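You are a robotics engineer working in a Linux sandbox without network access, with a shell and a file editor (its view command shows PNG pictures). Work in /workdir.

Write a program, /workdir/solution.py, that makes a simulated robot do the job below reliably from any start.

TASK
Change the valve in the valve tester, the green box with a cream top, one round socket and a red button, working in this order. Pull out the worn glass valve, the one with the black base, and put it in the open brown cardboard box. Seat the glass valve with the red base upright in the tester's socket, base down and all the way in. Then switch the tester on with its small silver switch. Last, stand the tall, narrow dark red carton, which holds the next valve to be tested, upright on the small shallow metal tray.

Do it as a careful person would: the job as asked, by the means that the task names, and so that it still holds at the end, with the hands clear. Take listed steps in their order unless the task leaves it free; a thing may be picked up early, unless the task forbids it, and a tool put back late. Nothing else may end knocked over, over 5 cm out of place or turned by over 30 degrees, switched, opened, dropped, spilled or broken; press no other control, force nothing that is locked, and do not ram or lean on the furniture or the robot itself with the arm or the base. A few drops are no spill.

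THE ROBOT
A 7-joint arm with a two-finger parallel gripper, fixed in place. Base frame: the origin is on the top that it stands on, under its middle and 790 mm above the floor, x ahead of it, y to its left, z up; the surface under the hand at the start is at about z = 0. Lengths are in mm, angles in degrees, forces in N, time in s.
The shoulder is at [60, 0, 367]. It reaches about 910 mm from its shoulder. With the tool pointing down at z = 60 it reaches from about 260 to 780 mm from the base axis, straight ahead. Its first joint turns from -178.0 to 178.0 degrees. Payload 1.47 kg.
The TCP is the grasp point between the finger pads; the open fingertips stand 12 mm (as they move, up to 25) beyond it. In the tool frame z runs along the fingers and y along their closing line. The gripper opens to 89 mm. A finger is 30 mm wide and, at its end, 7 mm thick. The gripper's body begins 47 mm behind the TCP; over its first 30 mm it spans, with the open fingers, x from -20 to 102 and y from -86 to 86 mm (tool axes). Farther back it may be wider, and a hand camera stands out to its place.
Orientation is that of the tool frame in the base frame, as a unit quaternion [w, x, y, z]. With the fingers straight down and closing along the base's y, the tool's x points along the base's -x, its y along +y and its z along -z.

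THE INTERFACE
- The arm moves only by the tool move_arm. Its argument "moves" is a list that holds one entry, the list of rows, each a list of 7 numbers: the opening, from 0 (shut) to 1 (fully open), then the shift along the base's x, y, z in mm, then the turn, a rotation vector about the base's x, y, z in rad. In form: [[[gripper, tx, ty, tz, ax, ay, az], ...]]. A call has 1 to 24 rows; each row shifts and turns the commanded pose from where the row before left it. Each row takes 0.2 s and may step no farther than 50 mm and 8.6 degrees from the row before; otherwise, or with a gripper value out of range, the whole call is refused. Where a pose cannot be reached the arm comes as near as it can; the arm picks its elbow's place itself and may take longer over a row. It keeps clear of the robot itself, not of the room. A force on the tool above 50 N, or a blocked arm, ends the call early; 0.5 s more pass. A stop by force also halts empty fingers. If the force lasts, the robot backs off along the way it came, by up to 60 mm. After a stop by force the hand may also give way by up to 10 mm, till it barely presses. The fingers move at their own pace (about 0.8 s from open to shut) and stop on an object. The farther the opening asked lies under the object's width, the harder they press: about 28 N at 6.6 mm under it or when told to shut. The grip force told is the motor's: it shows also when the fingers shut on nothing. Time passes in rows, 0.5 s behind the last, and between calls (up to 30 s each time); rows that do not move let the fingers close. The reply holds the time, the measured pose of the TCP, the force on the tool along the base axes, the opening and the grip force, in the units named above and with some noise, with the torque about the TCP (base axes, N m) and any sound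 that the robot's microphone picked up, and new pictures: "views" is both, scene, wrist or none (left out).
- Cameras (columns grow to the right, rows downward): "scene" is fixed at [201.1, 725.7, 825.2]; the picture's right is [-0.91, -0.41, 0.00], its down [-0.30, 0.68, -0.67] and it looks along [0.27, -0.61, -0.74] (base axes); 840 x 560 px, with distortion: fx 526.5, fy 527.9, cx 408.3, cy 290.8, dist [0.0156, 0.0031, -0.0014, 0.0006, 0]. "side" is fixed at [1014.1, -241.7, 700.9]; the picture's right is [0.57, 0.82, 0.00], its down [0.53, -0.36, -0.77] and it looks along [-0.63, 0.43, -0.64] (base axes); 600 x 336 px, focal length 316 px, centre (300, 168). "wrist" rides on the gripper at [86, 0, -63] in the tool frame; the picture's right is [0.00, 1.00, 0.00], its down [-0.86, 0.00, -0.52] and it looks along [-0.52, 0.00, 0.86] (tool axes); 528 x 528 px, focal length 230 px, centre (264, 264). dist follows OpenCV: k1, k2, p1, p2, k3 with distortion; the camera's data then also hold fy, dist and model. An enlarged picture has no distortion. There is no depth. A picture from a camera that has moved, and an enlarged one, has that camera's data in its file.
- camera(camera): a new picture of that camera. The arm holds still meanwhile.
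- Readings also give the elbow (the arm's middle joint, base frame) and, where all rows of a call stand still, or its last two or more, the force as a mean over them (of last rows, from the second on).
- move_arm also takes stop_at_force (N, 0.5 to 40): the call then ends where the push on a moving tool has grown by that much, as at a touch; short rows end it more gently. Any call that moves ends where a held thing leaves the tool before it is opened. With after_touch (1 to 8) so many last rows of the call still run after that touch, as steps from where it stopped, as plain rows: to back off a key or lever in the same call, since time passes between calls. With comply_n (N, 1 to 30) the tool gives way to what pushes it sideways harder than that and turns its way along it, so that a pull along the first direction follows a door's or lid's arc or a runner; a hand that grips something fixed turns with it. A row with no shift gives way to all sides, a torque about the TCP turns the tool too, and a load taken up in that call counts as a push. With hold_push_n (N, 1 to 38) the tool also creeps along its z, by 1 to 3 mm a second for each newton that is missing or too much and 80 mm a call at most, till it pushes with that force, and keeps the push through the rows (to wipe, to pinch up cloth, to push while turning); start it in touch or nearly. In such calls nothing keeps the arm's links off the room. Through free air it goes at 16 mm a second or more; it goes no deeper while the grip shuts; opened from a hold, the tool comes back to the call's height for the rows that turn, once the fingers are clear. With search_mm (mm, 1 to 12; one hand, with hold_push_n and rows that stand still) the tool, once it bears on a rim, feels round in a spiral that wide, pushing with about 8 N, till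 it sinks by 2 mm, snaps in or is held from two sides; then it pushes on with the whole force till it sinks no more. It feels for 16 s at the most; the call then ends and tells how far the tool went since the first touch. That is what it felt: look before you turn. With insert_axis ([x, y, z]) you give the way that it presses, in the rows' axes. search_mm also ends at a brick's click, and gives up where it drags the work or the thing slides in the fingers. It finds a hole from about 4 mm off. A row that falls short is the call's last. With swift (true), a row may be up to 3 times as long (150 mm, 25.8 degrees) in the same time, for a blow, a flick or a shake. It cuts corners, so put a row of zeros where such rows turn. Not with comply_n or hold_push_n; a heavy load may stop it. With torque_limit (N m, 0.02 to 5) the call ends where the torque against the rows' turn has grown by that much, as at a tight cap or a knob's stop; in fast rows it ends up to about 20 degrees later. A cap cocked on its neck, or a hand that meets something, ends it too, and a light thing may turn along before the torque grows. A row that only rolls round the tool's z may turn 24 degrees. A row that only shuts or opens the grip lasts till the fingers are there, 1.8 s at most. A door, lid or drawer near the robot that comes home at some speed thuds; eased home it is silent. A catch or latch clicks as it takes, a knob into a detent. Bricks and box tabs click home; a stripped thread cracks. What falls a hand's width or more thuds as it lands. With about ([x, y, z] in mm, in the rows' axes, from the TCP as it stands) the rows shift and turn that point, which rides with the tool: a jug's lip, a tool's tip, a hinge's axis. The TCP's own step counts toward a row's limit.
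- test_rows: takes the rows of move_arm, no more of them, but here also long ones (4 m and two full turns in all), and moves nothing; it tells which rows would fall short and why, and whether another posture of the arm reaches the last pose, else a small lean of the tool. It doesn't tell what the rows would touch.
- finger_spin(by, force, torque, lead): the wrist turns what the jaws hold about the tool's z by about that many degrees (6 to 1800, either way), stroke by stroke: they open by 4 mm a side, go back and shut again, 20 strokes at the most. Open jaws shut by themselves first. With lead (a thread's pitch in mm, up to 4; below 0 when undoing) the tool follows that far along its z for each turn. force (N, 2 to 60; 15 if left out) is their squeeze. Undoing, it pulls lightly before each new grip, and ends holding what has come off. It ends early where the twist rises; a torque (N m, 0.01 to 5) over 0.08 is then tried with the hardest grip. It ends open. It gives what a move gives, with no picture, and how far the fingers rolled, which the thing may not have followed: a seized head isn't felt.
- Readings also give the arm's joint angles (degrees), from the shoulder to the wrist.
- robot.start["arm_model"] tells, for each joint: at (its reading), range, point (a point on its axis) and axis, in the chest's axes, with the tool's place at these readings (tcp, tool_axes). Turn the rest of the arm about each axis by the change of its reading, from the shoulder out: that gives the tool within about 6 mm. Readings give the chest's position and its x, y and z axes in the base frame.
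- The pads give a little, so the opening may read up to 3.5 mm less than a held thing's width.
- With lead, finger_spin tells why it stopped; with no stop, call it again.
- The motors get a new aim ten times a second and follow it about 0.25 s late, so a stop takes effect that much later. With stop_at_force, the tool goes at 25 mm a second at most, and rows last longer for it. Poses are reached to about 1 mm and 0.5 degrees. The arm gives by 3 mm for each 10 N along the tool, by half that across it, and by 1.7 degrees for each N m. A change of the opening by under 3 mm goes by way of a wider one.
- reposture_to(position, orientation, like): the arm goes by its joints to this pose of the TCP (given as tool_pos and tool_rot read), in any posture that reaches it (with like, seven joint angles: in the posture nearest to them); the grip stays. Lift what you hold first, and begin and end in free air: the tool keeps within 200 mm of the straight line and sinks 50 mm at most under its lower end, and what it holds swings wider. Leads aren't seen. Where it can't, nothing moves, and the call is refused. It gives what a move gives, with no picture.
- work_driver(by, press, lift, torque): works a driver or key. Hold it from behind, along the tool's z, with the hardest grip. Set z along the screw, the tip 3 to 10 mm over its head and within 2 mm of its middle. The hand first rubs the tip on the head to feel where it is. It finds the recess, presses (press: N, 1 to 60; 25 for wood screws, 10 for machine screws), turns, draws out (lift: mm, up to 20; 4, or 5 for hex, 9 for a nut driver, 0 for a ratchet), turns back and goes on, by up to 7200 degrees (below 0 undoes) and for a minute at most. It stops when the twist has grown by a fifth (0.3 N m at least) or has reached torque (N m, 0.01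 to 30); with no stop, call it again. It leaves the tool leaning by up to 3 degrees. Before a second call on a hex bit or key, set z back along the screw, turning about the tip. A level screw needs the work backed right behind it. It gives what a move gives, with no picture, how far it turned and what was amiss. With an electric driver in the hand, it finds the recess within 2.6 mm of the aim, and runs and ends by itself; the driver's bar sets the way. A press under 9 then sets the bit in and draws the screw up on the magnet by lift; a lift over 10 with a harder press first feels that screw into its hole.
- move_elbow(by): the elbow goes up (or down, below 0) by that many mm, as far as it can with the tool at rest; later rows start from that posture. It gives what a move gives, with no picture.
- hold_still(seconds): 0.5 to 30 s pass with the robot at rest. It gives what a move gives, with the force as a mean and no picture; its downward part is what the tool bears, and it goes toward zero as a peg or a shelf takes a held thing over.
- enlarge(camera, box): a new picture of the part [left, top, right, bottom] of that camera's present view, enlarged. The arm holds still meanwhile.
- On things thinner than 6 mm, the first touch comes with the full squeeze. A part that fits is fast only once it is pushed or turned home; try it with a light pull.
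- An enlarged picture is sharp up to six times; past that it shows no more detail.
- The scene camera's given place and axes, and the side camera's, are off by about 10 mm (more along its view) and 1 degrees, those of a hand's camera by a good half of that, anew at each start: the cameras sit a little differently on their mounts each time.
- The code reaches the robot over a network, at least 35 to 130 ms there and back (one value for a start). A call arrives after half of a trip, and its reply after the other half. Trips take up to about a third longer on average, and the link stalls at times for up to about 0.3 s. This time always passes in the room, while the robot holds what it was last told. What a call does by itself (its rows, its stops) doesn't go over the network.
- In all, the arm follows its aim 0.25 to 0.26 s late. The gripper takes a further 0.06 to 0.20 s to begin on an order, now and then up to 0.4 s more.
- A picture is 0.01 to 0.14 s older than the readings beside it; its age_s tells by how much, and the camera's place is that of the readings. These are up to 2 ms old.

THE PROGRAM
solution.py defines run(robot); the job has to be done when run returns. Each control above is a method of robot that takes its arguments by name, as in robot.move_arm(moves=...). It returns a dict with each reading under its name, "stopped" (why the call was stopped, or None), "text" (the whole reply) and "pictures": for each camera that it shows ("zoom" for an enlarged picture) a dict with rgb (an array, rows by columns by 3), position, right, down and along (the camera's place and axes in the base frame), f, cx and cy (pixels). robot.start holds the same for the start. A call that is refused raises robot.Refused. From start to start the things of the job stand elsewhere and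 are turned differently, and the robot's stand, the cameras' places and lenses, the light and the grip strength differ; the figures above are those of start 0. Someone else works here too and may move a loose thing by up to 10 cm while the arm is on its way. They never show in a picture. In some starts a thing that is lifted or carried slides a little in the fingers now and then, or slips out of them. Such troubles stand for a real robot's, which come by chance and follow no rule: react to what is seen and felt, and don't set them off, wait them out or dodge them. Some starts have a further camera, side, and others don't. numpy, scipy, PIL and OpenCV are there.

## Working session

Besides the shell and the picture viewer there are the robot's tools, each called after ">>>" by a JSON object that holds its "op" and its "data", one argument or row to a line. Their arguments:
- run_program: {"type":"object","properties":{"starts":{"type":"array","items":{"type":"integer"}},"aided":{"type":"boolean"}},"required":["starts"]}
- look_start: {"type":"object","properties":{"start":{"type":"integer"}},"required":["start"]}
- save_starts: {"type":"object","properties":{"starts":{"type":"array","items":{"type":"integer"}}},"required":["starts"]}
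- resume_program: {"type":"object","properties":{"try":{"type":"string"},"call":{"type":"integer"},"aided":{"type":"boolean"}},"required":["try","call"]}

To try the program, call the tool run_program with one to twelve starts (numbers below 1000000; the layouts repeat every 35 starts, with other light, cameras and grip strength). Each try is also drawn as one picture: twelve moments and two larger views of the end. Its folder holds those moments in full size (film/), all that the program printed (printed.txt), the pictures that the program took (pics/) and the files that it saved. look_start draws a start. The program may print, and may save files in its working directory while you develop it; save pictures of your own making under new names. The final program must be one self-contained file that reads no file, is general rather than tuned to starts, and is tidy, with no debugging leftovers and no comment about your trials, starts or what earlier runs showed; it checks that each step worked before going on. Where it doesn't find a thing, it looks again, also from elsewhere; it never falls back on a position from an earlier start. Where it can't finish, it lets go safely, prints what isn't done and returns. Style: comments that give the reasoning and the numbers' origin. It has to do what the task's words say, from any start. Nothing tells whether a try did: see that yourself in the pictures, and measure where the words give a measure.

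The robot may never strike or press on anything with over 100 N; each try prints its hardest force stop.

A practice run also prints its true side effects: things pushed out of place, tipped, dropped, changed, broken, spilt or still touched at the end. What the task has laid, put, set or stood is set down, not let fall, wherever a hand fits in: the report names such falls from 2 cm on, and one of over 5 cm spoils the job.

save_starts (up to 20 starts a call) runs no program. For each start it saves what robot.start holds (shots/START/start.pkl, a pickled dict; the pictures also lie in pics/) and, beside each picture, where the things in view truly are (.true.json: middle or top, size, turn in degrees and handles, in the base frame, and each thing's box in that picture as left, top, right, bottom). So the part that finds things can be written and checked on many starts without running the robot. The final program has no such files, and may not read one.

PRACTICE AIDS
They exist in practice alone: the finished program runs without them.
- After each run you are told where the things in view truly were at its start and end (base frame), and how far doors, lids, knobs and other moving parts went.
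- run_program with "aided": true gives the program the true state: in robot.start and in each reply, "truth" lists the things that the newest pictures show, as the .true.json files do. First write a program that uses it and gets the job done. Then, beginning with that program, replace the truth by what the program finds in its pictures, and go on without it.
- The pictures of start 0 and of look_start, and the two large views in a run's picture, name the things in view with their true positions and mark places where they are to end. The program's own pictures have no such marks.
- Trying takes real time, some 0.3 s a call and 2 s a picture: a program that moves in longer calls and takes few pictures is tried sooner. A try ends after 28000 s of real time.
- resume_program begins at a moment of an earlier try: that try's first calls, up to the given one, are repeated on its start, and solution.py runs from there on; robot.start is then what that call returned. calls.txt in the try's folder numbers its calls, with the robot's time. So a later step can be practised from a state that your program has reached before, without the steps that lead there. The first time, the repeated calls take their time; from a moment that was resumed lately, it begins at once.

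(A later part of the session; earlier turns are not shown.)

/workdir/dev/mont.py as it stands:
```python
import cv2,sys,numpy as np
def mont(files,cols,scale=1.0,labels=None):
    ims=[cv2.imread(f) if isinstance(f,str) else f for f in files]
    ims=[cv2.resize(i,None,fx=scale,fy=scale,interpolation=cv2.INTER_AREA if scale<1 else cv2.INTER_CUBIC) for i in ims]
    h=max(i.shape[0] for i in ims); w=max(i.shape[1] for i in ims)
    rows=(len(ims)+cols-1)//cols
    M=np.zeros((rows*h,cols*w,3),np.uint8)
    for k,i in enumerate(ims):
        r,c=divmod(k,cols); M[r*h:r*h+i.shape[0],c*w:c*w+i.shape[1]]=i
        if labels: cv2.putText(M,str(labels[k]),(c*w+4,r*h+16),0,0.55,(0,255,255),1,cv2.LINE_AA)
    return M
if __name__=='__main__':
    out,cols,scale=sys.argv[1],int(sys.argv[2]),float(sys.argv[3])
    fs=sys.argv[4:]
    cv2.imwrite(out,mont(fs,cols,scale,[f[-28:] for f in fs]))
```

View /workdir/tmp/m1.png

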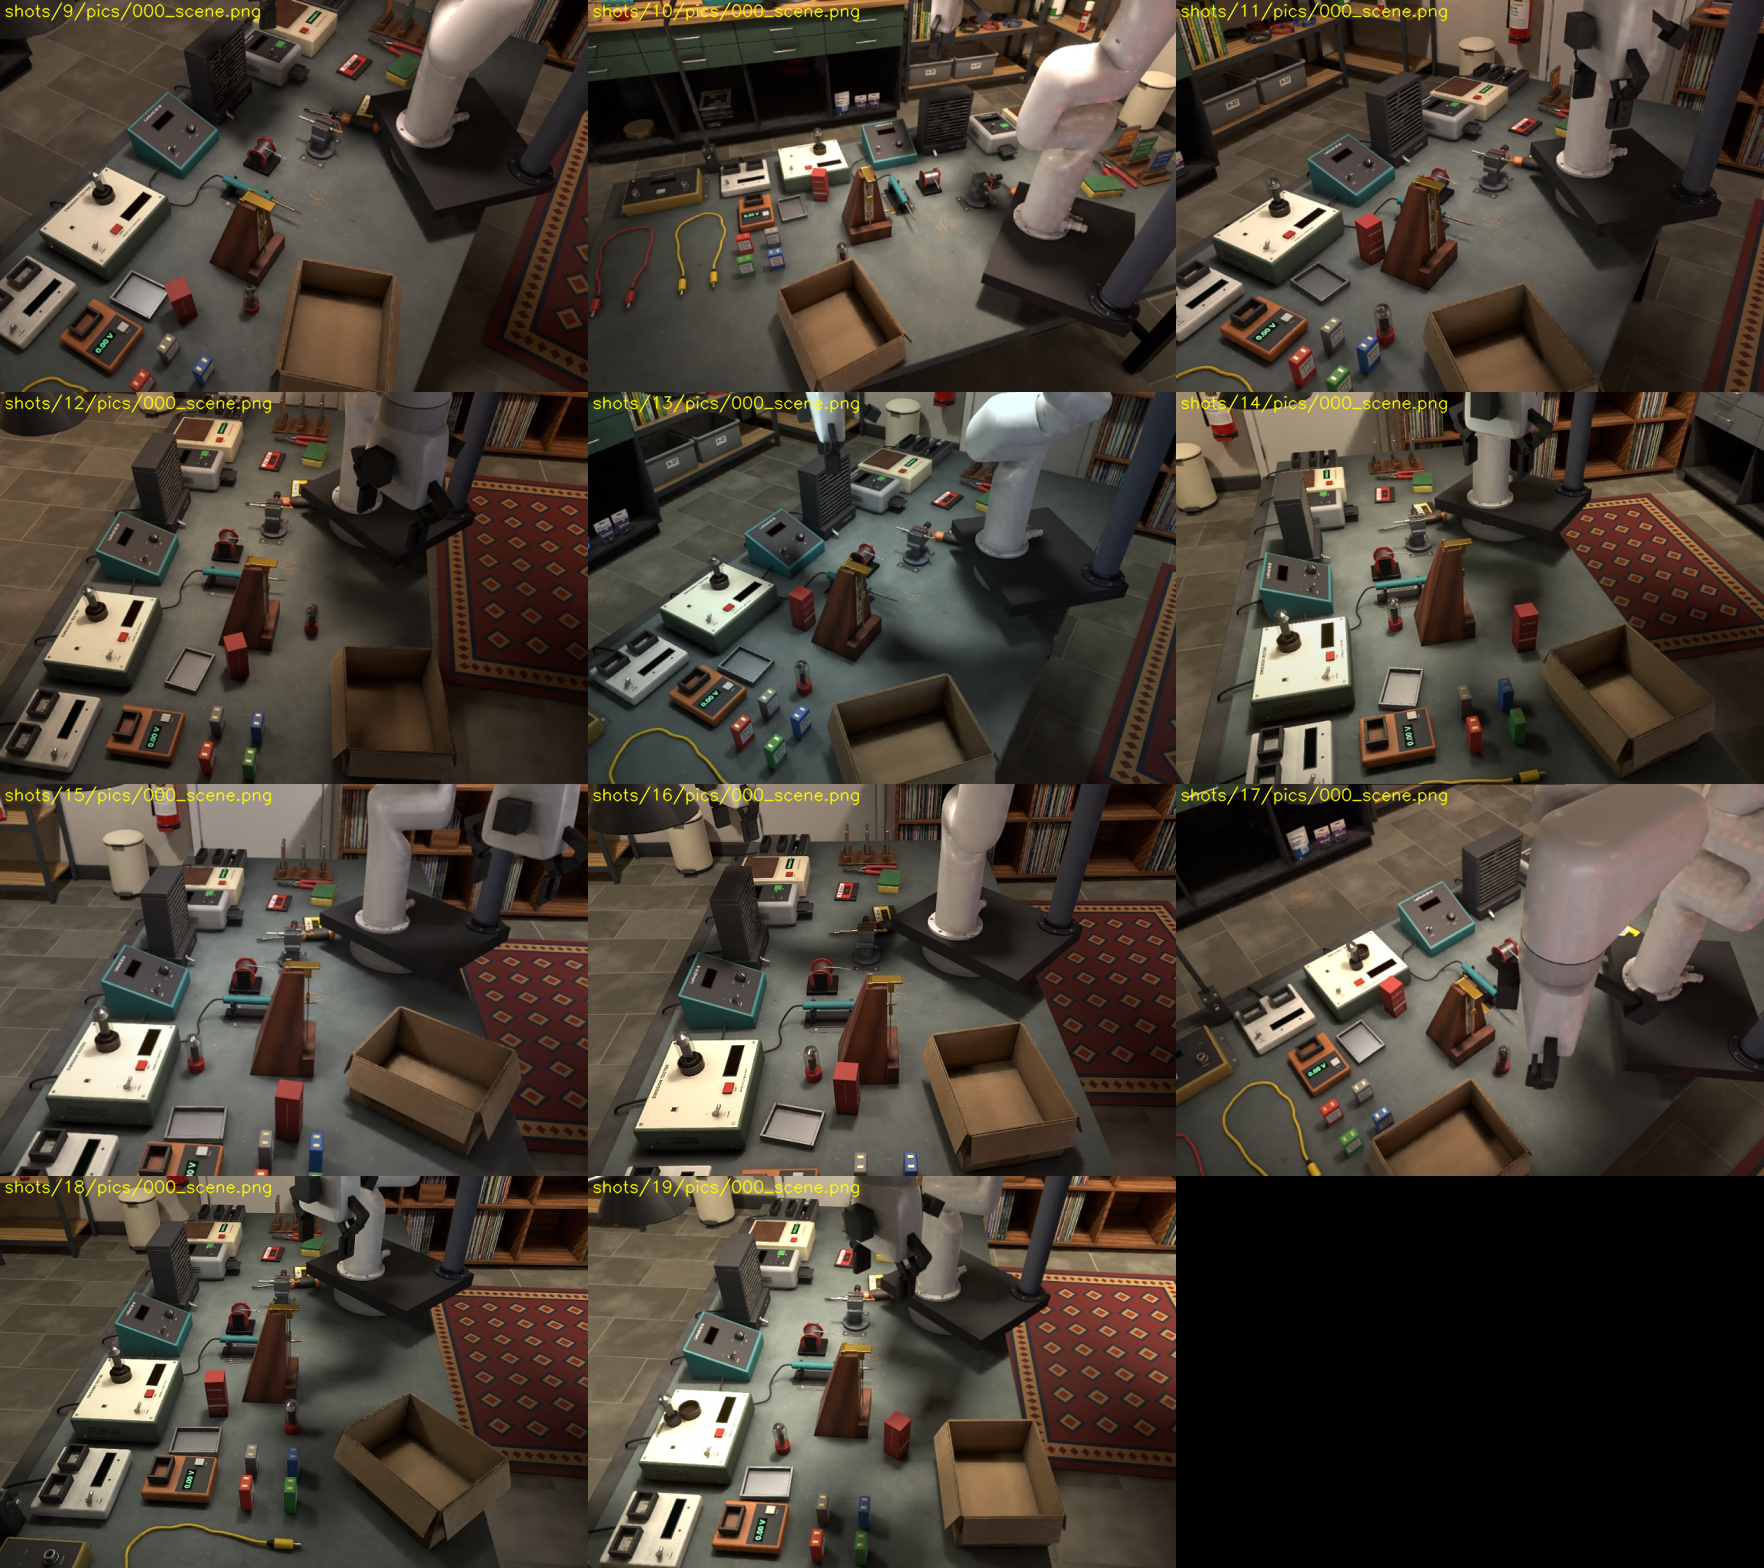

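View /workdir/tmp/m2.png

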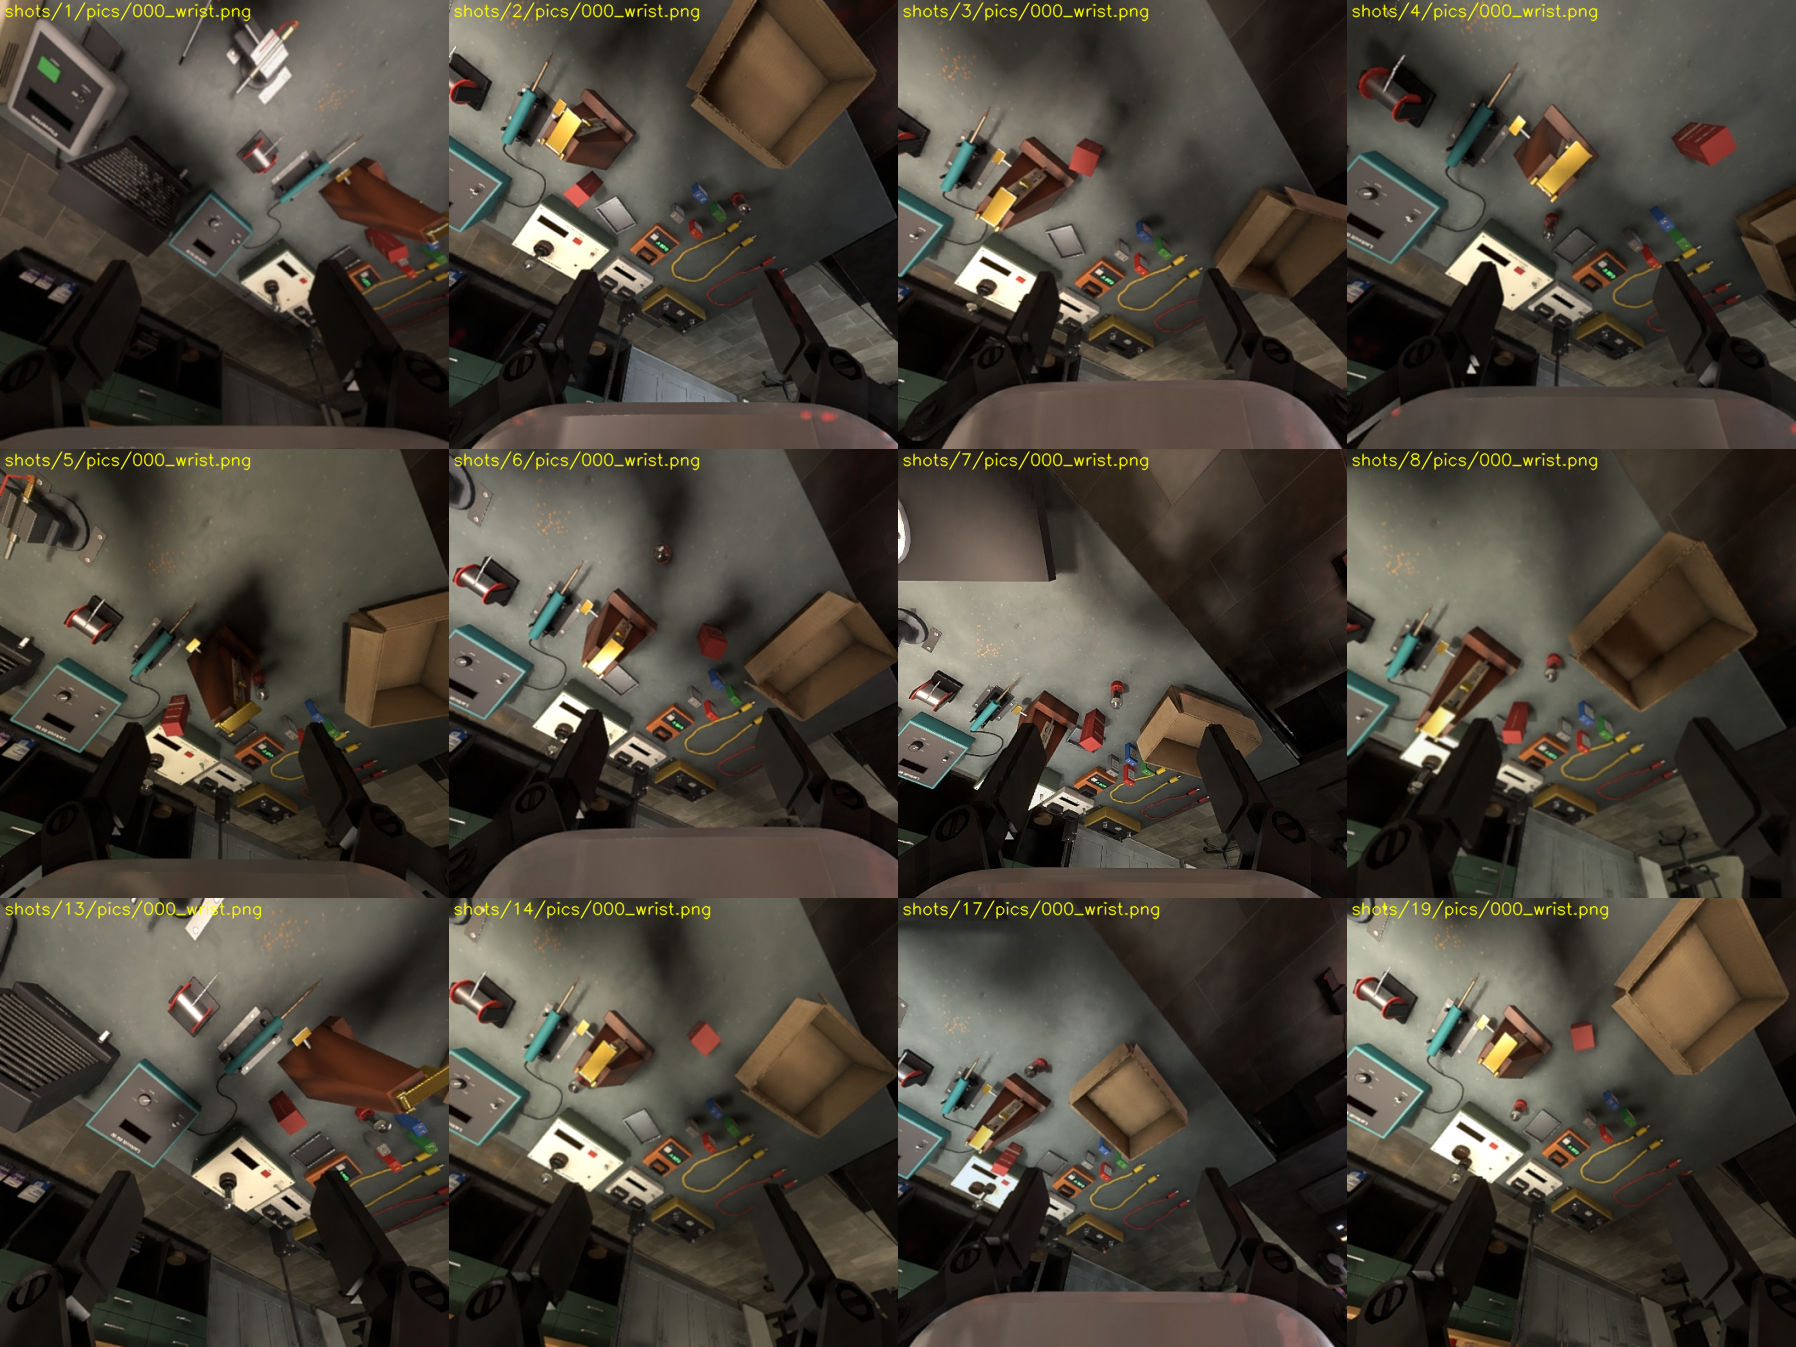

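```bash
cd /workdir; cat > dev/camv.py <<'E'
import pickle,numpy as np
from scipy.spatial.transform import Rotation as Ro
np.set_printoptions(precision=2,suppress=True,linewidth=200)
for i in range(20):
    s=pickle.load(open(f'shots/{i}/start.pkl','rb'))
    q=s['tool_rot']; R=Ro.from_quat([q[1],q[2],q[3],q[0]]).as_matrix()
    w=s['pictures']['wrist']
    print(i,R.T@(w['position']-s['tool_pos']),R.T@w['along'],R.T@w['right'],w['f'],w['cx'],w['cy'],w.get('dist'),s['joint angles'], s['chest position'], s['pictures']['side']['position'],s['pictures']['side']['f'])
E
python3 dev/camv.py; python3 - <<'E'
import json,glob
for i in (2,3,4,9):
    T={}
    for f in glob.glob(f'/workdir/shots/{i}/pics/*.true.json'):
        for t in json.load(open(f))['things']:
            T[t['name']]=t
    for n,t in T.items():
        if 'metronome' ==n or 'lamp' in n or 'radio' in n or 'batter' in n or 'fume extractor'==n: print(i,t)
E
```

```text
0 [ 85.4   0.4 -63.6] [-0.52 -0.    0.86] [0. 1. 0.] 230.2 264.0 264.0 None [-42.2, -21.2, 21.3, 126.8, 7.9, 73.2, 155.5] [0.1, -0.2, 366.9] [1014.1 -241.7  700.9] 316.4
1 [ 85.4  -0.1 -63.7] [-0.52  0.    0.86] [ 0.  1. -0.] 230.2 264.0 264.0 None [-36.4, -23.1, 4.9, 129.1, 2.0, 74.0, 147.5] [-0.1, 0.1, 367.0] [ 518.3 -545.8  651. ] 396.3
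2 [ 86.4  -1.1 -64. ] [-0.52  0.    0.86] [0. 1. 0.] 230.2 264.0 264.0 None [24.9, 0.4, 6.2, 104.2, -0.1, 75.4, -148.9] [-0.1, 0.1, 367.1] [1148.7 -257.9 1124.4] 461.6
3 [ 86.5   0.6 -63.4] [-0.52 -0.    0.86] [0. 1. 0.] 230.2 264.0 264.0 None [30.9, 2.5, 7.0, 111.6, -0.3, 65.9, -142.0] [0.1, -0.1, 367.0] [1195.1  -72.3  779. ] 374.0
4 [ 85.7   0.7 -63.8] [-0.52  0.    0.86] [0. 1. 0.] 230.2 264.0 264.0 None [94.2, -34.1, -65.9, 128.6, -32.9, 70.3, -135.1] [0.0, -0.1, 367.0] [-133.7 1049.5  840.2] 461.6
5 [ 86.5   -0.63 -63.8 ] [-0.52  0.    0.86] [-0.  1. -0.] 230.2 264.0 264.0 None [56.0, -30.7, -29.3, 143.2, -16.0, 65.0, -142.9] [-0.0, -0.0, 366.9] [1106.7 1066.3  857.8] 461.6
6 [ 86.87  -0.3  -63.77] [-0.52 -0.    0.86] [-0.  1.  0.] 230.2 264.0 264.0 None [34.8, -8.5, -1.0, 120.2, -0.2, 68.3, -146.1] [-0.0, 0.2, 367.0] [ 762.2 -561.2 1054.7] 433.8
7 [ 85.8  -0.5 -63.9] [-0.52 -0.    0.86] [-0.  1.  0.] 230.2 264.0 264.0 None [59.2, -24.7, 6.6, 140.3, 3.0, 64.2, -116.1] [0.1, -0.0, 367.2] [ -48.6 1035.7  865.3] 461.6
8 [ 86.   -0.7 -63.8] [-0.52  0.    0.86] [ 0.  1. -0.] 230.2 264.0 264.0 None [40.9, -16.7, 6.8, 134.7, 2.2, 61.9, -133.6] [-0.0, -0.2, 367.0] [  92.3 -471.7  659.7] 461.6
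9 [ 86.6   0.5 -63.9] [-0.52  0.    0.86] [ 0.  1. -0.] 230.2 264.0 264.0 None [-31.2, -21.1, 5.2, 134.2, 2.0, 66.8, 152.8] [0.1, 0.1, 366.8] [1002.1 -708.1  842.4] 461.6
10 [ 86.7  -0.9 -63.7] [-0.52 -0.    0.86] [-0.  1.  0.] 230.2 264.0 264.0 None [-52.5, -14.3, 20.6, 121.0, 5.2, 72.5, 146.0] [-0.2, 0.1, 366.8] [851.5 699.9 738.2] 400.7
11 [ 85.4    0.37 -64.  ] [-0.52  0.    0.86] [-0.  1. -0.] 230.2 264.0 264.0 None [54.2, -18.7, 5.7, 121.6, 1.9, 76.9, -120.9] [0.1, -0.1, 367.1] [ 911.3 -340.3  698.1] 313.0
12 [ 87.1   0.  -63.8] [-0.52  0.    0.86] [ 0.  1. -0.] 230.2 264.0 264.0 None [42.4, 2.7, 7.3, 98.7, -0.3, 78.7, -130.4] [0.1, -0.1, 367.0] [ 616.  -365.5  840.2] 331.2
13 [ 86.    -0.83 -64.  ] [-0.52 -0.    0.86] [-0.  1.  0.] 230.2 264.0 264.0 None [-96.2, -52.2, 66.4, 125.0, 46.7, 84.7, 132.7] [0.2, -0.0, 366.9] [1137.1  416.5  757.6] 427.1
14 [ 87.1    0.27 -63.6 ] [-0.52 -0.    0.86] [-0.  1.  0.] 230.2 264.0 264.0 None [21.4, 0.4, 8.9, 104.7, -0.1, 74.9, -149.7] [-0.0, 0.0, 367.1] [ 905.1 -335.5  698.5] 311.4
15 [ 87.4    0.77 -63.7 ] [-0.52  0.    0.86] [-0.  1. -0.] 230.2 264.0 264.0 None [48.6, -5.0, 10.7, 112.9, 1.0, 72.1, -121.0] [0.0, 0.1, 367.1] [224.8 749.8 818.8] 381.3
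16 [ 85.6  -0.3 -63.6] [-0.52  0.    0.86] [ 0.  1. -0.] 230.2 264.0 264.0 None [-43.6, -4.2, 4.0, 116.8, 0.3, 67.4, 140.2] [0.1, 0.0, 366.9] [ 879.3 -397.3  712.8] 323.9
17 [ 86.6   0.8 -64.2] [-0.52  0.    0.86] [0. 1. 0.] 230.2 264.0 264.0 None [47.0, 0.4, 7.3, 102.2, -0.1, 77.4, -125.7] [-0.1, 0.0, 366.9] [ 459.9 -308.4  870.3] 383.8
18 [ 86.9   0.  -63.5] [-0.52  0.    0.86] [0. 1. 0.] 230.2 264.0 264.0 None [42.8, -9.6, -9.9, 122.1, -1.8, 67.4, -146.3] [0.0, -0.0, 367.1] [1189.9   43.6  713.3] 367.9
19 [ 85.3  -0.6 -63.7] [-0.52 -0.    0.86] [-0.  1.  0.] 230.2 264.0 264.0 None [24.8, 0.4, 6.0, 100.8, 0.0, 78.8, -149.2] [0.1, -0.1, 367.0] [209.5 748.  854.7] 346.8
2 {'name': 'metronome', 'centre': [436.0, 88.0, 105.0], 'size': [110.0, 117.0, 209.0], 'yaw': -135.0, 'tilt': 0, 'foot_top_z': [0.0, 209.0], 'box': [340, 219, 425, 352]}
2 {'name': 'radio microphone pack', 'centre': [665.0, 304.0, 28.0], 'size': [34.0, 20.0, 56.0], 'yaw': -135.0, 'tilt': 0, 'foot_top_z': [0.0, 56.0], 'box': [318, 477, 342, 521]}
2 {'name': 'battery meter test button', 'centre': [689.0, 194.0, 29.0], 'handles': [[689.0, 194.0, 31.0]], 'moves': 'slides', 'axis': [0.0, 0.0, -1.0], 'now': -0.0, 'shut_open': [0.0, 2.0], 'box': [264, 439, 279, 452]}
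3 {'name': 'metronome', 'centre': [471.0, 123.0, 105.0], 'size': [110.0, 117.0, 209.0], 'yaw': -135.0, 'tilt': 0, 'foot_top_z': [0.0, 209.0], 'box': [344, 176, 403, 280]}
3 {'name': 'radio microphone pack', 'centre': [700.0, 339.0, 28.0], 'size': [34.0, 20.0, 56.0], 'yaw': -135.0, 'tilt': 0, 'foot_top_z': [0.0, 56.0], 'box': [334, 346, 350, 380]}
3 {'name': 'battery meter test button', 'centre': [724.0, 229.0, 29.0], 'handles': [[724.0, 229.0, 31.0]], 'moves': 'slides', 'axis': [0.0, 0.0, -1.0], 'now': -0.0, 'shut_open': [0.0, 2.0], 'box': [294, 329, 303, 338]}
4 {'name': 'metronome', 'centre': [436.0, 88.0, 105.0], 'size': [110.0, 117.0, 209.0], 'yaw': -135.0, 'tilt': 0, 'foot_top_z': [0.0, 209.0], 'box': [304, 191, 390, 336]}
4 {'name': 'radio microphone pack', 'centre': [562.0, 308.0, 28.0], 'size': [34.0, 20.0, 56.0], 'yaw': -135.0, 'tilt': 0, 'foot_top_z': [0.0, 56.0], 'box': [437, 347, 460, 392]}
4 {'name': 'battery meter test button', 'centre': [689.0, 194.0, 29.0], 'handles': [[689.0, 194.0, 31.0]], 'moves': 'slides', 'axis': [0.0, 0.0, -1.0], 'now': -0.0, 'shut_open': [0.0, 2.0], 'box': [331, 400, 345, 413]}
9 {'name': 'fume extractor', 'centre': [467.0, -311.0, 101.0], 'size': [160.0, 90.0, 202.0], 'yaw': -135.0, 'tilt': 0, 'foot_top_z': [0.0, 202.0], 'box': [262, 21, 360, 180]}
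```

```bash
cd /workdir; cat > dev/base.py <<'E'
import numpy as np, pickle, time
from scipy.spatial.transform import Rotation as Ro
np.set_printoptions(precision=2,suppress=True,linewidth=200)
def rot(q): return Ro.from_quat([q[1],q[2],q[3],q[0]]).as_matrix()
DOWN=np.diag([-1.,1,-1])
def Rz(a): return Ro.from_euler('z',a,degrees=True).as_matrix()
def Ry(a): return Ro.from_euler('y',a,degrees=True).as_matrix()
def Rx(a): return Ro.from_euler('x',a,degrees=True).as_matrix()
def ori(yaw,lean=0,roll=0):
    # lean>0: fingers point outward (along heading)
    return Rz(yaw)@Ry(-lean)@Rx(roll)@DOWN
class Arm:
    def __init__(s,robot):
        s.r=robot; s.take(robot.start); s.g=1.0; s.log=[]
    def take(s,r):
        s.last=r; s.p=np.array(r['tool_pos'],float); s.R=rot(r['tool_rot']); return r
    def rows(s,p,R,step=45,turn=8,g=None):
        g=s.g if g is None else g
        d=np.array(p,float)-s.p; w=Ro.from_matrix(R@s.R.T).as_rotvec()
        n=int(max(1,np.ceil(np.linalg.norm(d)/step),np.ceil(np.degrees(np.linalg.norm(w))/turn)))
        return [[g,*(d/n),*(w/n)]]*n
    def go(s,p,R=None,step=45,turn=8,views=None,**kw):
        R=s.R if R is None else R
        rows=s.rows(p,R,step,turn)
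        while rows:
            k=dict(kw)
            if views and len(rows)<=24: k['views']=views
            r=s.take(s.r.move_arm(moves=[[list(map(float,x)) for x in rows[:24]]],**k)); rows=rows[24:]
            if r['stopped']: print('stopped',r['stopped']); break
        e=Ro.from_matrix(R@s.R.T).as_rotvec()
        print('go',np.array(p),'err',s.p-p,np.degrees(e),'F',r['force'],'q',r['joint angles'],'t',r['clock'])
        return r
    def grip(s,g):
        s.g=g; r=s.take(s.r.move_arm(moves=[[[g,0,0,0,0,0,0]]])); print('grip',g,r['width'],r['grasp_force'],r['force']); return r
    def snap(s,tag,cam='wrist'):
        r=s.take(s.r.camera(camera=cam)) ; s.log.append((tag,r)); return r
    def zoom(s,tag,cam,pt,half):
        c=s.lastpic(cam); d=np.array(pt)-c['position']
        u=c['cx']+c['f']*(d@c['right'])/(d@c['along']); v=c['cy']+c['f']*(d@c['down'])/(d@c['along'])
        H,W=c['rgb'].shape[:2]
        u=np.clip(u,half,W-half); v=np.clip(v,half,H-half)
        r=s.r.enlarge(camera=cam,box=[int(u-half),int(v-half),int(u+half),int(v+half)]); s.log.append((tag,r)); return r
    def lastpic(s,cam):
        for t,r in s.log[::-1]:
            if cam in r['pictures']: return r['pictures'][cam]
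        return s.r.start['pictures'][cam]
    def save(s,name='log.pkl'): pickle.dump(s.log,open(name,'wb'))
def truth(r,name):
    return [t for t in r['truth'] if t['name']==name] if isinstance(r['truth'],list) else r['truth']
E
cat > solution.py <<'E'
import sys; sys.path.insert(0,'/workdir/dev')
from base import *
def run(robot):
    a=Arm(robot)
    print(type(robot.start['truth']), str(robot.start['truth'])[:600])
    print([m for m in dir(robot) if not m.startswith('_')])
    sock=np.array([732,-53,63.]); sw=np.array([751,70,77.])
    a.go([560,0,330],ori(0,20))
    r=a.snap('over'); print(r.keys()); print(r['text'])
    a.go([732,-53,220],ori(0,0))
    a.snap('a')
    r=a.zoom('az','wrist',[732,-53,95],60); print(r['text'], {k:(v if k!='rgb' else v.shape) for k,v in r['pictures']['zoom'].items()})
    a.go([740,30,200],ori(0,20))
    a.snap('b')
    a.zoom('bz','wrist',sw,44)
    a.zoom('sz','scene',sock,50)
    a.go([740,30,300],ori(0,20))
    a.go([540,240,300],ori(20,0))
    a.go([540,260,170],ori(40,0))
    a.snap('c')
    a.zoom('cz','wrist',[515,224,40],60)
    a.go([540,260,300],ori(40,0))
    a.go([640,110,220],ori(10,0))
    a.snap('d')
    print(robot.test_rows(moves=[[[1,200,0,-100,0,0,0]]])['text'])
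    a.save()
E
```

```text
(no output)
```

>>> {"op": "run_program", "data": {
  "starts": [0],
  "aided": true
}}

```text
start 0: the program crashed; ended at 2 s after 2 calls; force stops 0; side effects: none; picture: runs/002_start0/film.png
truly, at the start (base frame, mm): power valve middle [732.0, -53.0, 105.0], turned -45.0 degrees; mailing carton middle [406.0, 449.0, 50.0], turned -66.0 degrees; power valve middle [515.0, 224.0, 41.0], turned -153.0 degrees; valve tester socket top [732.0, -53.0, 63.0], turned -135.0 degrees; valve tester power switch middle [753.0, 68.0, 72.0], turned to -0.0 degrees (shut 0.0, open 50.0); boxed power valve middle [625.0, 99.0, 48.0], turned 45.0 degrees; parts tray middle [691.0, 161.0, 7.0], turned -42.0 degrees; metronome pendulum catch middle [446.0, 148.0, 202.0], turned to -0.0 degrees (shut 0.0, open 70.0); soldering station heat knob middle [527.0, -209.0, 62.0], turned to 0.0 degrees (shut 0.0, open 270.0); jack plug with its wire hooked on middle [235.0, -128.0, 88.0], turned -135.0 degrees; soldering iron middle [412.0, 13.0, 43.0], turned -135.0 degrees; fume extractor fan wheel middle [432.0, -346.0, 115.0], turned to 0.0 degrees (shut 0.0, open 360.0); soldering station power switch middle [577.0, -155.0, 64.0], turned to -0.0 degrees (shut 0.0, open 50.0); solder wire dispenser middle [371.0, -102.0, 31.0], turned -135.0 degrees; metronome pendulum middle [440.0, 154.0, 131.0], turned to 0.0 degrees (shut -28.0, open 28.0); spring vice sprung jaw middle [218.0, -135.0, 77.0], slid to 0.5 (shut 0.0, open 16.0)
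truly, at the end (base frame, mm): power valve middle [732.0, -53.0, 105.0], turned -45.0 degrees; mailing carton middle [406.0, 449.0, 50.0], turned -66.0 degrees; power valve middle [515.0, 224.0, 41.0], turned -153.0 degrees; valve tester socket top [732.0, -53.0, 63.0], turned -135.0 degrees; valve tester power switch middle [753.0, 68.0, 72.0], turned to -0.0 degrees (shut 0.0, open 50.0); boxed power valve middle [625.0, 99.0, 48.0], turned 45.0 degrees; parts tray middle [691.0, 161.0, 7.0], turned -42.0 degrees; metronome pendulum catch middle [446.0, 148.0, 202.0], turned to -0.0 degrees (shut 0.0, open 70.0); metronome pendulum middle [440.0, 154.0, 131.0], turned to 0.0 degrees (shut -28.0, open 28.0); metronome middle [471.0, 123.0, 105.0], turned -135.0 degrees; soldering station power switch middle [577.0, -155.0, 64.0], turned to -0.0 degrees (shut 0.0, open 50.0); valve tester test button middle [714.0, 36.0, 63.0], slid to -0.0 (shut 0.0, open 2.0); soldering iron middle [412.0, 13.0, 43.0], turned -135.0 degrees; metronome winding key middle [424.0, 71.0, 40.0], turned to -0.0 degrees (shut 0.0, open 360.0); soldering iron cord middle [581.0, -77.0, 11.0]; soldering station heat knob middle [527.0, -209.0, 62.0], turned to 0.0 degrees (shut 0.0, open 270.0)
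truly, parts that move: valve tester power switch turns from 0 (shut) to 50 (open) degrees: -0 at the start, -0 to -0 on the way, -0 at the end; metronome pendulum catch turns from 0 (shut) to 70 (open) degrees: -0 at the start, -0 to -0 on the way, -0 at the end; soldering station heat knob turns from 0 (shut) to 270 (open) degrees: 0 at the start, 0 to 0 on the way, 0 at the end; fume extractor fan wheel turns from 0 (shut) to 360 (open) degrees: 0 at the start, 0 to 0 on the way, 0 at the end; soldering station power switch turns from 0 (shut) to 50 (open) degrees: -0 at the start, -0 to -0 on the way, -0 at the end; metronome pendulum turns from -28 (shut) to 28 (open) degrees: 0 at the start, 0 to 0 on the way, 0 at the end; spring vice sprung jaw slides from 0 (shut) to 16 (open) mm: 0.5 at the start, 0.5 to 0.5 on the way, 0.5 at the end; valve tester test button slides from 0 (shut) to 2 (open) mm: -0 at the start, -0 to -0 on the way, -0 at the end
<class 'list'> [{'name': 'power valve', 'centre': [732.0, -53.0, 105.0], 'size': [31.0, 31.0, 81.0], 'yaw': -45.0, 'tilt': 0, 'foot_top_z': [64.0, 145.0]}, {'name': 'mailing carton', 'centre': [406.0, 449.0, 50.0], 'size': [248.0, 207.0, 100.0], 'yaw': -66.0, 'tilt': 0, 'foot_top_z': [0.0, 100.0]}, {'name': 'power valve', 'centre': [515.0, 224.0, 41.0], 'size': [31.0, 31.0, 81.0], 'yaw': -153.0, 'tilt': 0, 'foot_top_z': [0.0, 81.0]}, {'name': 'valve tester socket', 'top': [732.0, -53.0, 63.0], 'size': [36.0, 36.0], 'yaw': -135.0}, {'name': 'valve tester power switch', 'centre': [753.0, 68.0, 72.0], 'handles'
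['Refused', 'start']
go [560   0 330] err [-0.2  0.4 -0.4] [0.09 0.15 0.13] F [0.1, 0.2, -0.1] q [-36.8, -8.6, 36.2, 131.1, 8.4, 35.9, 174.1] t 1.8
Traceback (most recent call last):
  File "solution.py", line 9, in run
    r=a.snap('over'); print(r.keys()); print(r['text'])
  File "/workdir/dev/base.py", line 36, in snap
    r=s.take(s.r.camera(camera=cam)) ; s.log.append((tag,r)); return r
  File "/workdir/dev/base.py", line 16, in take
    s.last=r; s.p=np.array(r['tool_pos'],float); s.R=rot(r['tool_rot']); return r
                           ~^^^^^^^^^^^^
KeyError: 'tool_pos'
```

```bash
cd /workdir; python3 - <<'E'
s=open('dev/base.py').read()
s=s.replace("r=s.take(s.r.camera(camera=cam)) ; s.log.append((tag,r)); return r","r=s.r.camera(camera=cam); r['pose']=(s.p.copy(),s.R.copy()); s.log.append((tag,r)); return r")
open('dev/base.py','w').write(s)
E
```

```text
(no output)
```

>>> {"op": "run_program", "data": {
  "starts": [0],
  "aided": true
}}

```text
start 0: the program ran to its end; ended at 13 s after 18 calls; force stops 1, the hardest at 50 N; side effects: none; picture: runs/003_start0/film.png
truly, at the start (base frame, mm): power valve middle [732.0, -53.0, 105.0], turned -45.0 degrees; mailing carton middle [406.0, 449.0, 50.0], turned -66.0 degrees; power valve middle [515.0, 224.0, 41.0], turned -153.0 degrees; valve tester socket top [732.0, -53.0, 63.0], turned -135.0 degrees; valve tester power switch middle [753.0, 68.0, 72.0], turned to -0.0 degrees (shut 0.0, open 50.0); boxed power valve middle [625.0, 99.0, 48.0], turned 45.0 degrees; parts tray middle [691.0, 161.0, 7.0], turned -42.0 degrees; metronome pendulum catch middle [446.0, 148.0, 202.0], turned to -0.0 degrees (shut 0.0, open 70.0); soldering station heat knob middle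 [527.0, -209.0, 62.0], turned to 0.0 degrees (shut 0.0, open 270.0); jack plug with its wire hooked on middle [235.0, -128.0, 88.0], turned -135.0 degrees; soldering iron middle [412.0, 13.0, 43.0], turned -135.0 degrees; fume extractor fan wheel middle [432.0, -346.0, 115.0], turned to 0.0 degrees (shut 0.0, open 360.0); soldering station power switch middle [577.0, -155.0, 64.0], turned to -0.0 degrees (shut 0.0, open 50.0); solder wire dispenser middle [371.0, -102.0, 31.0], turned -135.0 degrees; metronome pendulum middle [440.0, 154.0, 131.0], turned to 0.0 degrees (shut -28.0, open 28.0); spring vice sprung jaw middle [218.0, -135.0, 77.0], slid to 0.5 (shut 0.0, open 16.0)
truly, at the end (base frame, mm): power valve middle [732.0, -53.0, 105.0], turned -45.0 degrees; mailing carton middle [406.0, 449.0, 50.0], turned -66.0 degrees; power valve middle [515.0, 224.0, 41.0], turned -153.0 degrees; valve tester socket top [732.0, -53.0, 63.0], turned -135.0 degrees; valve tester power switch middle [753.0, 68.0, 72.0], turned to -0.0 degrees (shut 0.0, open 50.0); boxed power valve middle [625.0, 99.0, 48.0], turned 45.0 degrees; parts tray middle [691.0, 161.0, 7.0], turned -42.0 degrees; valve tester test button middle [714.0, 36.0, 63.0], slid to -0.0 (shut 0.0, open 2.0); metronome pendulum catch middle [446.0, 148.0, 202.0], turned to -0.0 degrees (shut 0.0, open 70.0); metronome pendulum middle [440.0, 154.0, 131.0], turned to 0.0 degrees (shut -28.0, open 28.0); metronome middle [471.0, 123.0, 105.0], turned -135.0 degrees; battery meter test button middle [724.0, 229.0, 29.0], slid to -0.0 (shut 0.0, open 2.0); valve tester middle [735.0, -14.0, 39.0], turned -135.0 degrees; radio microphone pack middle [650.0, 290.0, 28.0], turned -135.0 degrees; battery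 meter middle [764.0, 227.0, 22.0], turned -135.0 degrees; metronome winding key middle [424.0, 71.0, 40.0], turned to -0.0 degrees (shut 0.0, open 360.0)
truly, parts that move: valve tester power switch turns from 0 (shut) to 50 (open) degrees: -0 at the start, -0 to -0 on the way, -0 at the end; metronome pendulum catch turns from 0 (shut) to 70 (open) degrees: -0 at the start, -0 to -0 on the way, -0 at the end; soldering station heat knob turns from 0 (shut) to 270 (open) degrees: 0 at the start, 0 to 0 on the way, 0 at the end; fume extractor fan wheel turns from 0 (shut) to 360 (open) degrees: 0 at the start, 0 to 0 on the way, 0 at the end; soldering station power switch turns from 0 (shut) to 50 (open) degrees: -0 at the start, -0 to -0 on the way, -0 at the end; metronome pendulum turns from -28 (shut) to 28 (open) degrees: 0 at the start, 0 to 0 on the way, 0 at the end; spring vice sprung jaw slides from 0 (shut) to 16 (open) mm: 0.5 at the start, 0.5 to 0.5 on the way, 0.5 at the end; valve tester test button slides from 0 (shut) to 2 (open) mm: -0 at the start, -0 to -0 on the way, -0 at the end
 'size': [31.0, 31.0, 81.0], 'yaw': -153.0, 'tilt': 0, 'foot_top_z': [0.0, 81.0]}, {'name': 'valve tester socket', 'top': [732.0, -53.0, 63.0], 'size': [36.0, 36.0], 'yaw': -135.0}, {'name': 'valve tester power switch', 'centre': [753.0, 68.0, 72.0], 'handles'
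['Refused', 'start']
go [560   0 330] err [ 0.2  0.2 -1. ] [ 0.15 -0.08 -0.21] F [0.1, 0.3, -0.4] q [-36.9, -8.3, 36.2, 130.9, 8.2, 36.1, 173.8] t 1.7
dict_keys(['stopped', 'text', 'taken', 'truth', 'pictures', 'pose'])
taken
stopped stopped in row 5: the force on the tool passed its limit at 50 N (the readings are from after the stop); the commanded pose is now the measured one
go [732 -53 220] err [-71.8  19.7  45.4] [-0.11  7.8   0.46] F [-0.1, -0.5, 0.5] q [-126.5, -68.0, 89.0, 94.3, 73.2, 83.4, 139.3] t 4.9
4.40 times; it has an f, cx and cy of its own {'position': array([566.7, -31.6, 316.7]), 'right': array([0.01, 1.  , 0.  ]), 'down': array([ 0.78, -0.01,  0.63]), 'along': array([ 0.63, -0.  , -0.78]), 'f': 1012.7, 'cx': 338.8, 'cy': 303.6, 'age_s': 0.027, 'rgb': (528, 528, 3)}
stopped stopped in row 2: the arm was blocked (hand on something outside); the commanded pose is now the measured one
go [740  30 200] err [-66.3 -60.7  63. ] [-0.35 -8.86  1.34] F [-0.9, 0.8, -1.0] q [-126.2, -68.5, 89.7, 94.8, 75.9, 80.1, 139.9] t 6.1
stopped stopped in row 2: the arm was blocked (hand on something outside); the commanded pose is now the measured one
go [740  30 300] err [-61.8 -61.8 -35.8] [-0.74 -7.94  2.9 ] F [0.7, 0.2, -0.3] q [-126.3, -68.5, 89.8, 94.7, 76.5, 79.2, 141.5] t 7.5
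stopped stopped in row 2: the arm was blocked; the commanded pose is now the measured one
go [540 240 300] err [ 132.4 -265.4  -35.6] [-2.41 11.66 22.57] F [-0.3, 0.4, -0.2] q [-124.9, -68.3, 89.5, 95.9, 76.1, 79.4, 141.3] t 8.4
stopped stopped in row 2: the arm was blocked; the commanded pose is now the measured one
go [540 260 170] err [ 124.2 -269.8   88.5] [-4.33 10.52 40.22] F [0.2, 0.6, -0.1] q [-122.4, -68.2, 89.6, 97.7, 75.9, 79.3, 139.8] t 9.4
go [540 260 300] err [ 1.1 -1.9  1.3] [0.35 0.37 0.12] F [0.5, 0.5, -0.4] q [-91.1, -64.3, 84.1, 96.7, 63.5, 92.0, 130.4] t 11.6
go [640 110 220] err [-0.3  2.1  0. ] [-0.33 -0.14 -0.1 ] F [0.5, 0.0, 0.0] q [-116.4, -70.1, 93.9, 90.3, 70.3, 86.5, 144.6] t 13.2
would fall short: row 1 (row 1: the arm is stretched; short by 73.0 mm and 0.0 degrees; no clear posture reaches the last pose from here; it does with the tool turned by [5.0, -30.0, 0.0] degrees about the base axes)
```

View /workdir/runs/003_start0/film.png

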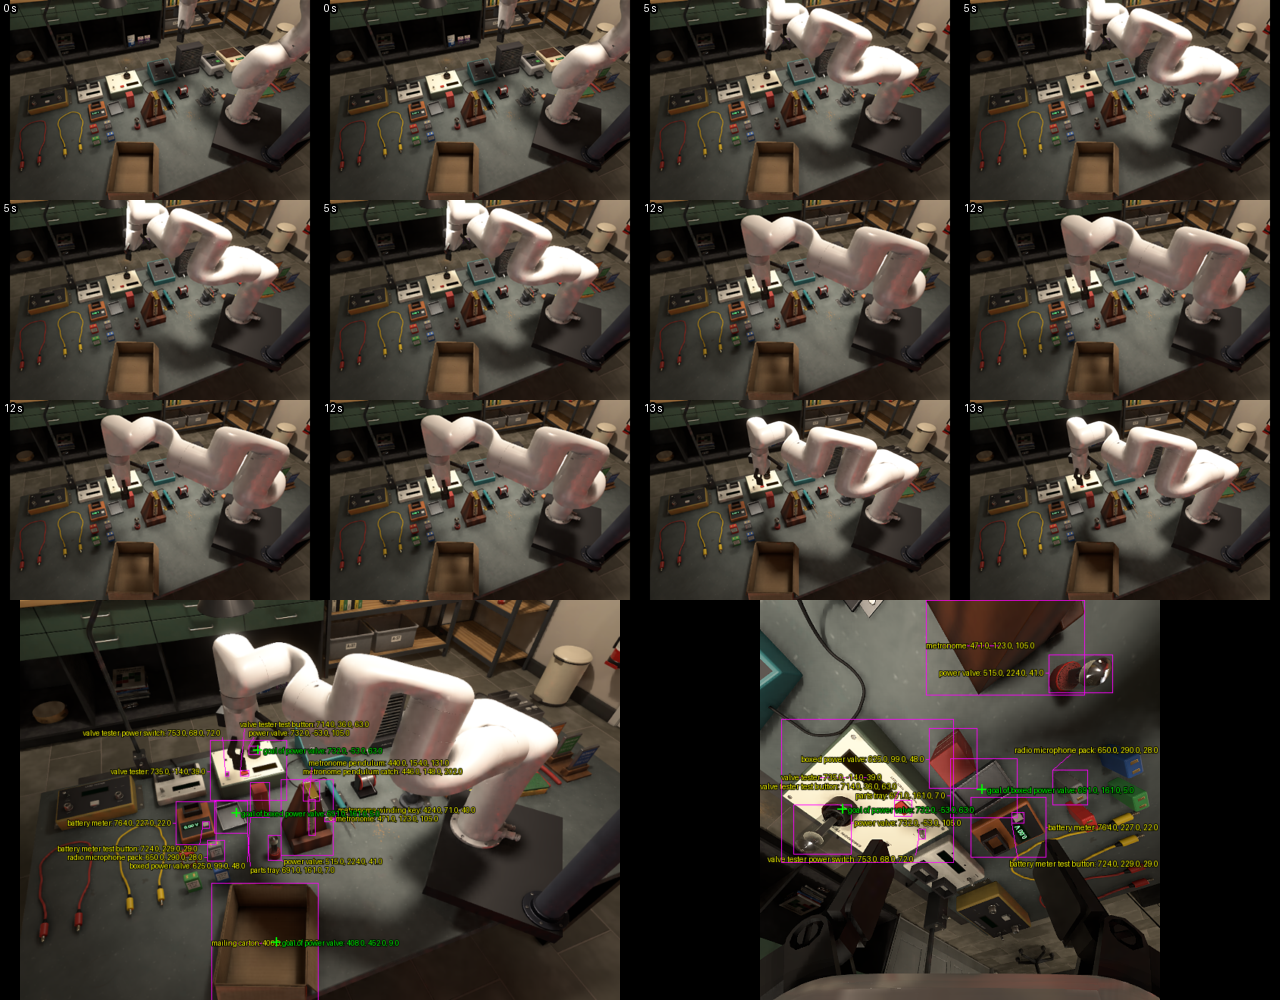

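```bash
cd /workdir; ls -R runs/003_start0 | head -60; cat runs/003_start0/calls.txt | cut -c1-300
```

```text
runs/003_start0:
calls.txt
film
film.png
log.pkl
pics
printed.txt
solution.py

runs/003_start0/film:
00_0s.png
01_0s.png
02_5s.png
03_5s.png
04_5s.png
05_5s.png
06_12s.png
07_12s.png
08_12s.png
09_12s.png
10_13s.png
11_13s.png

runs/003_start0/pics:
000_scene.json
000_scene.png
000_side.json
000_side.png
000_wrist.json
000_wrist.png
002_wrist.json
002_wrist.png
004_wrist.json
004_wrist.png
005_zoom.json
005_zoom.png
008_wrist.json
008_wrist.png
009_zoom.json
009_zoom.png
010_zoom.json
010_zoom.png
014_wrist.json
014_wrist.png
015_zoom.json
015_zoom.png
019_wrist.json
019_wrist.png
1 1.7 s move_arm
2 1.8 s camera
3 4.9 s move_arm
4 5.0 s camera
5 5.1 s enlarge
6 6.1 s move_arm
7 6.2 s camera
8 6.3 s enlarge
9 6.5 s enlarge
10 7.5 s move_arm
11 8.4 s move_arm
12 9.4 s move_arm
13 9.5 s camera
14 9.6 s enlarge
15 11.6 s move_arm
16 13.2 s move_arm
17 13.3 s camera
18 13.4 s test_rows
```

```bash
cd /workdir; python3 dev/mont.py tmp/m1.png 3 1 shots/{0,2,3,6,12,16,18,19,13}/pics/000_side.png; python3 dev/mont.py tmp/m2.png 2 1 runs/003_start0/film/02_5s.png runs/003_start0/film/04_5s.png runs/003_start0/pics/004_wrist.png runs/003_start0/pics/005_zoom.png
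```

```text
(no output)
```

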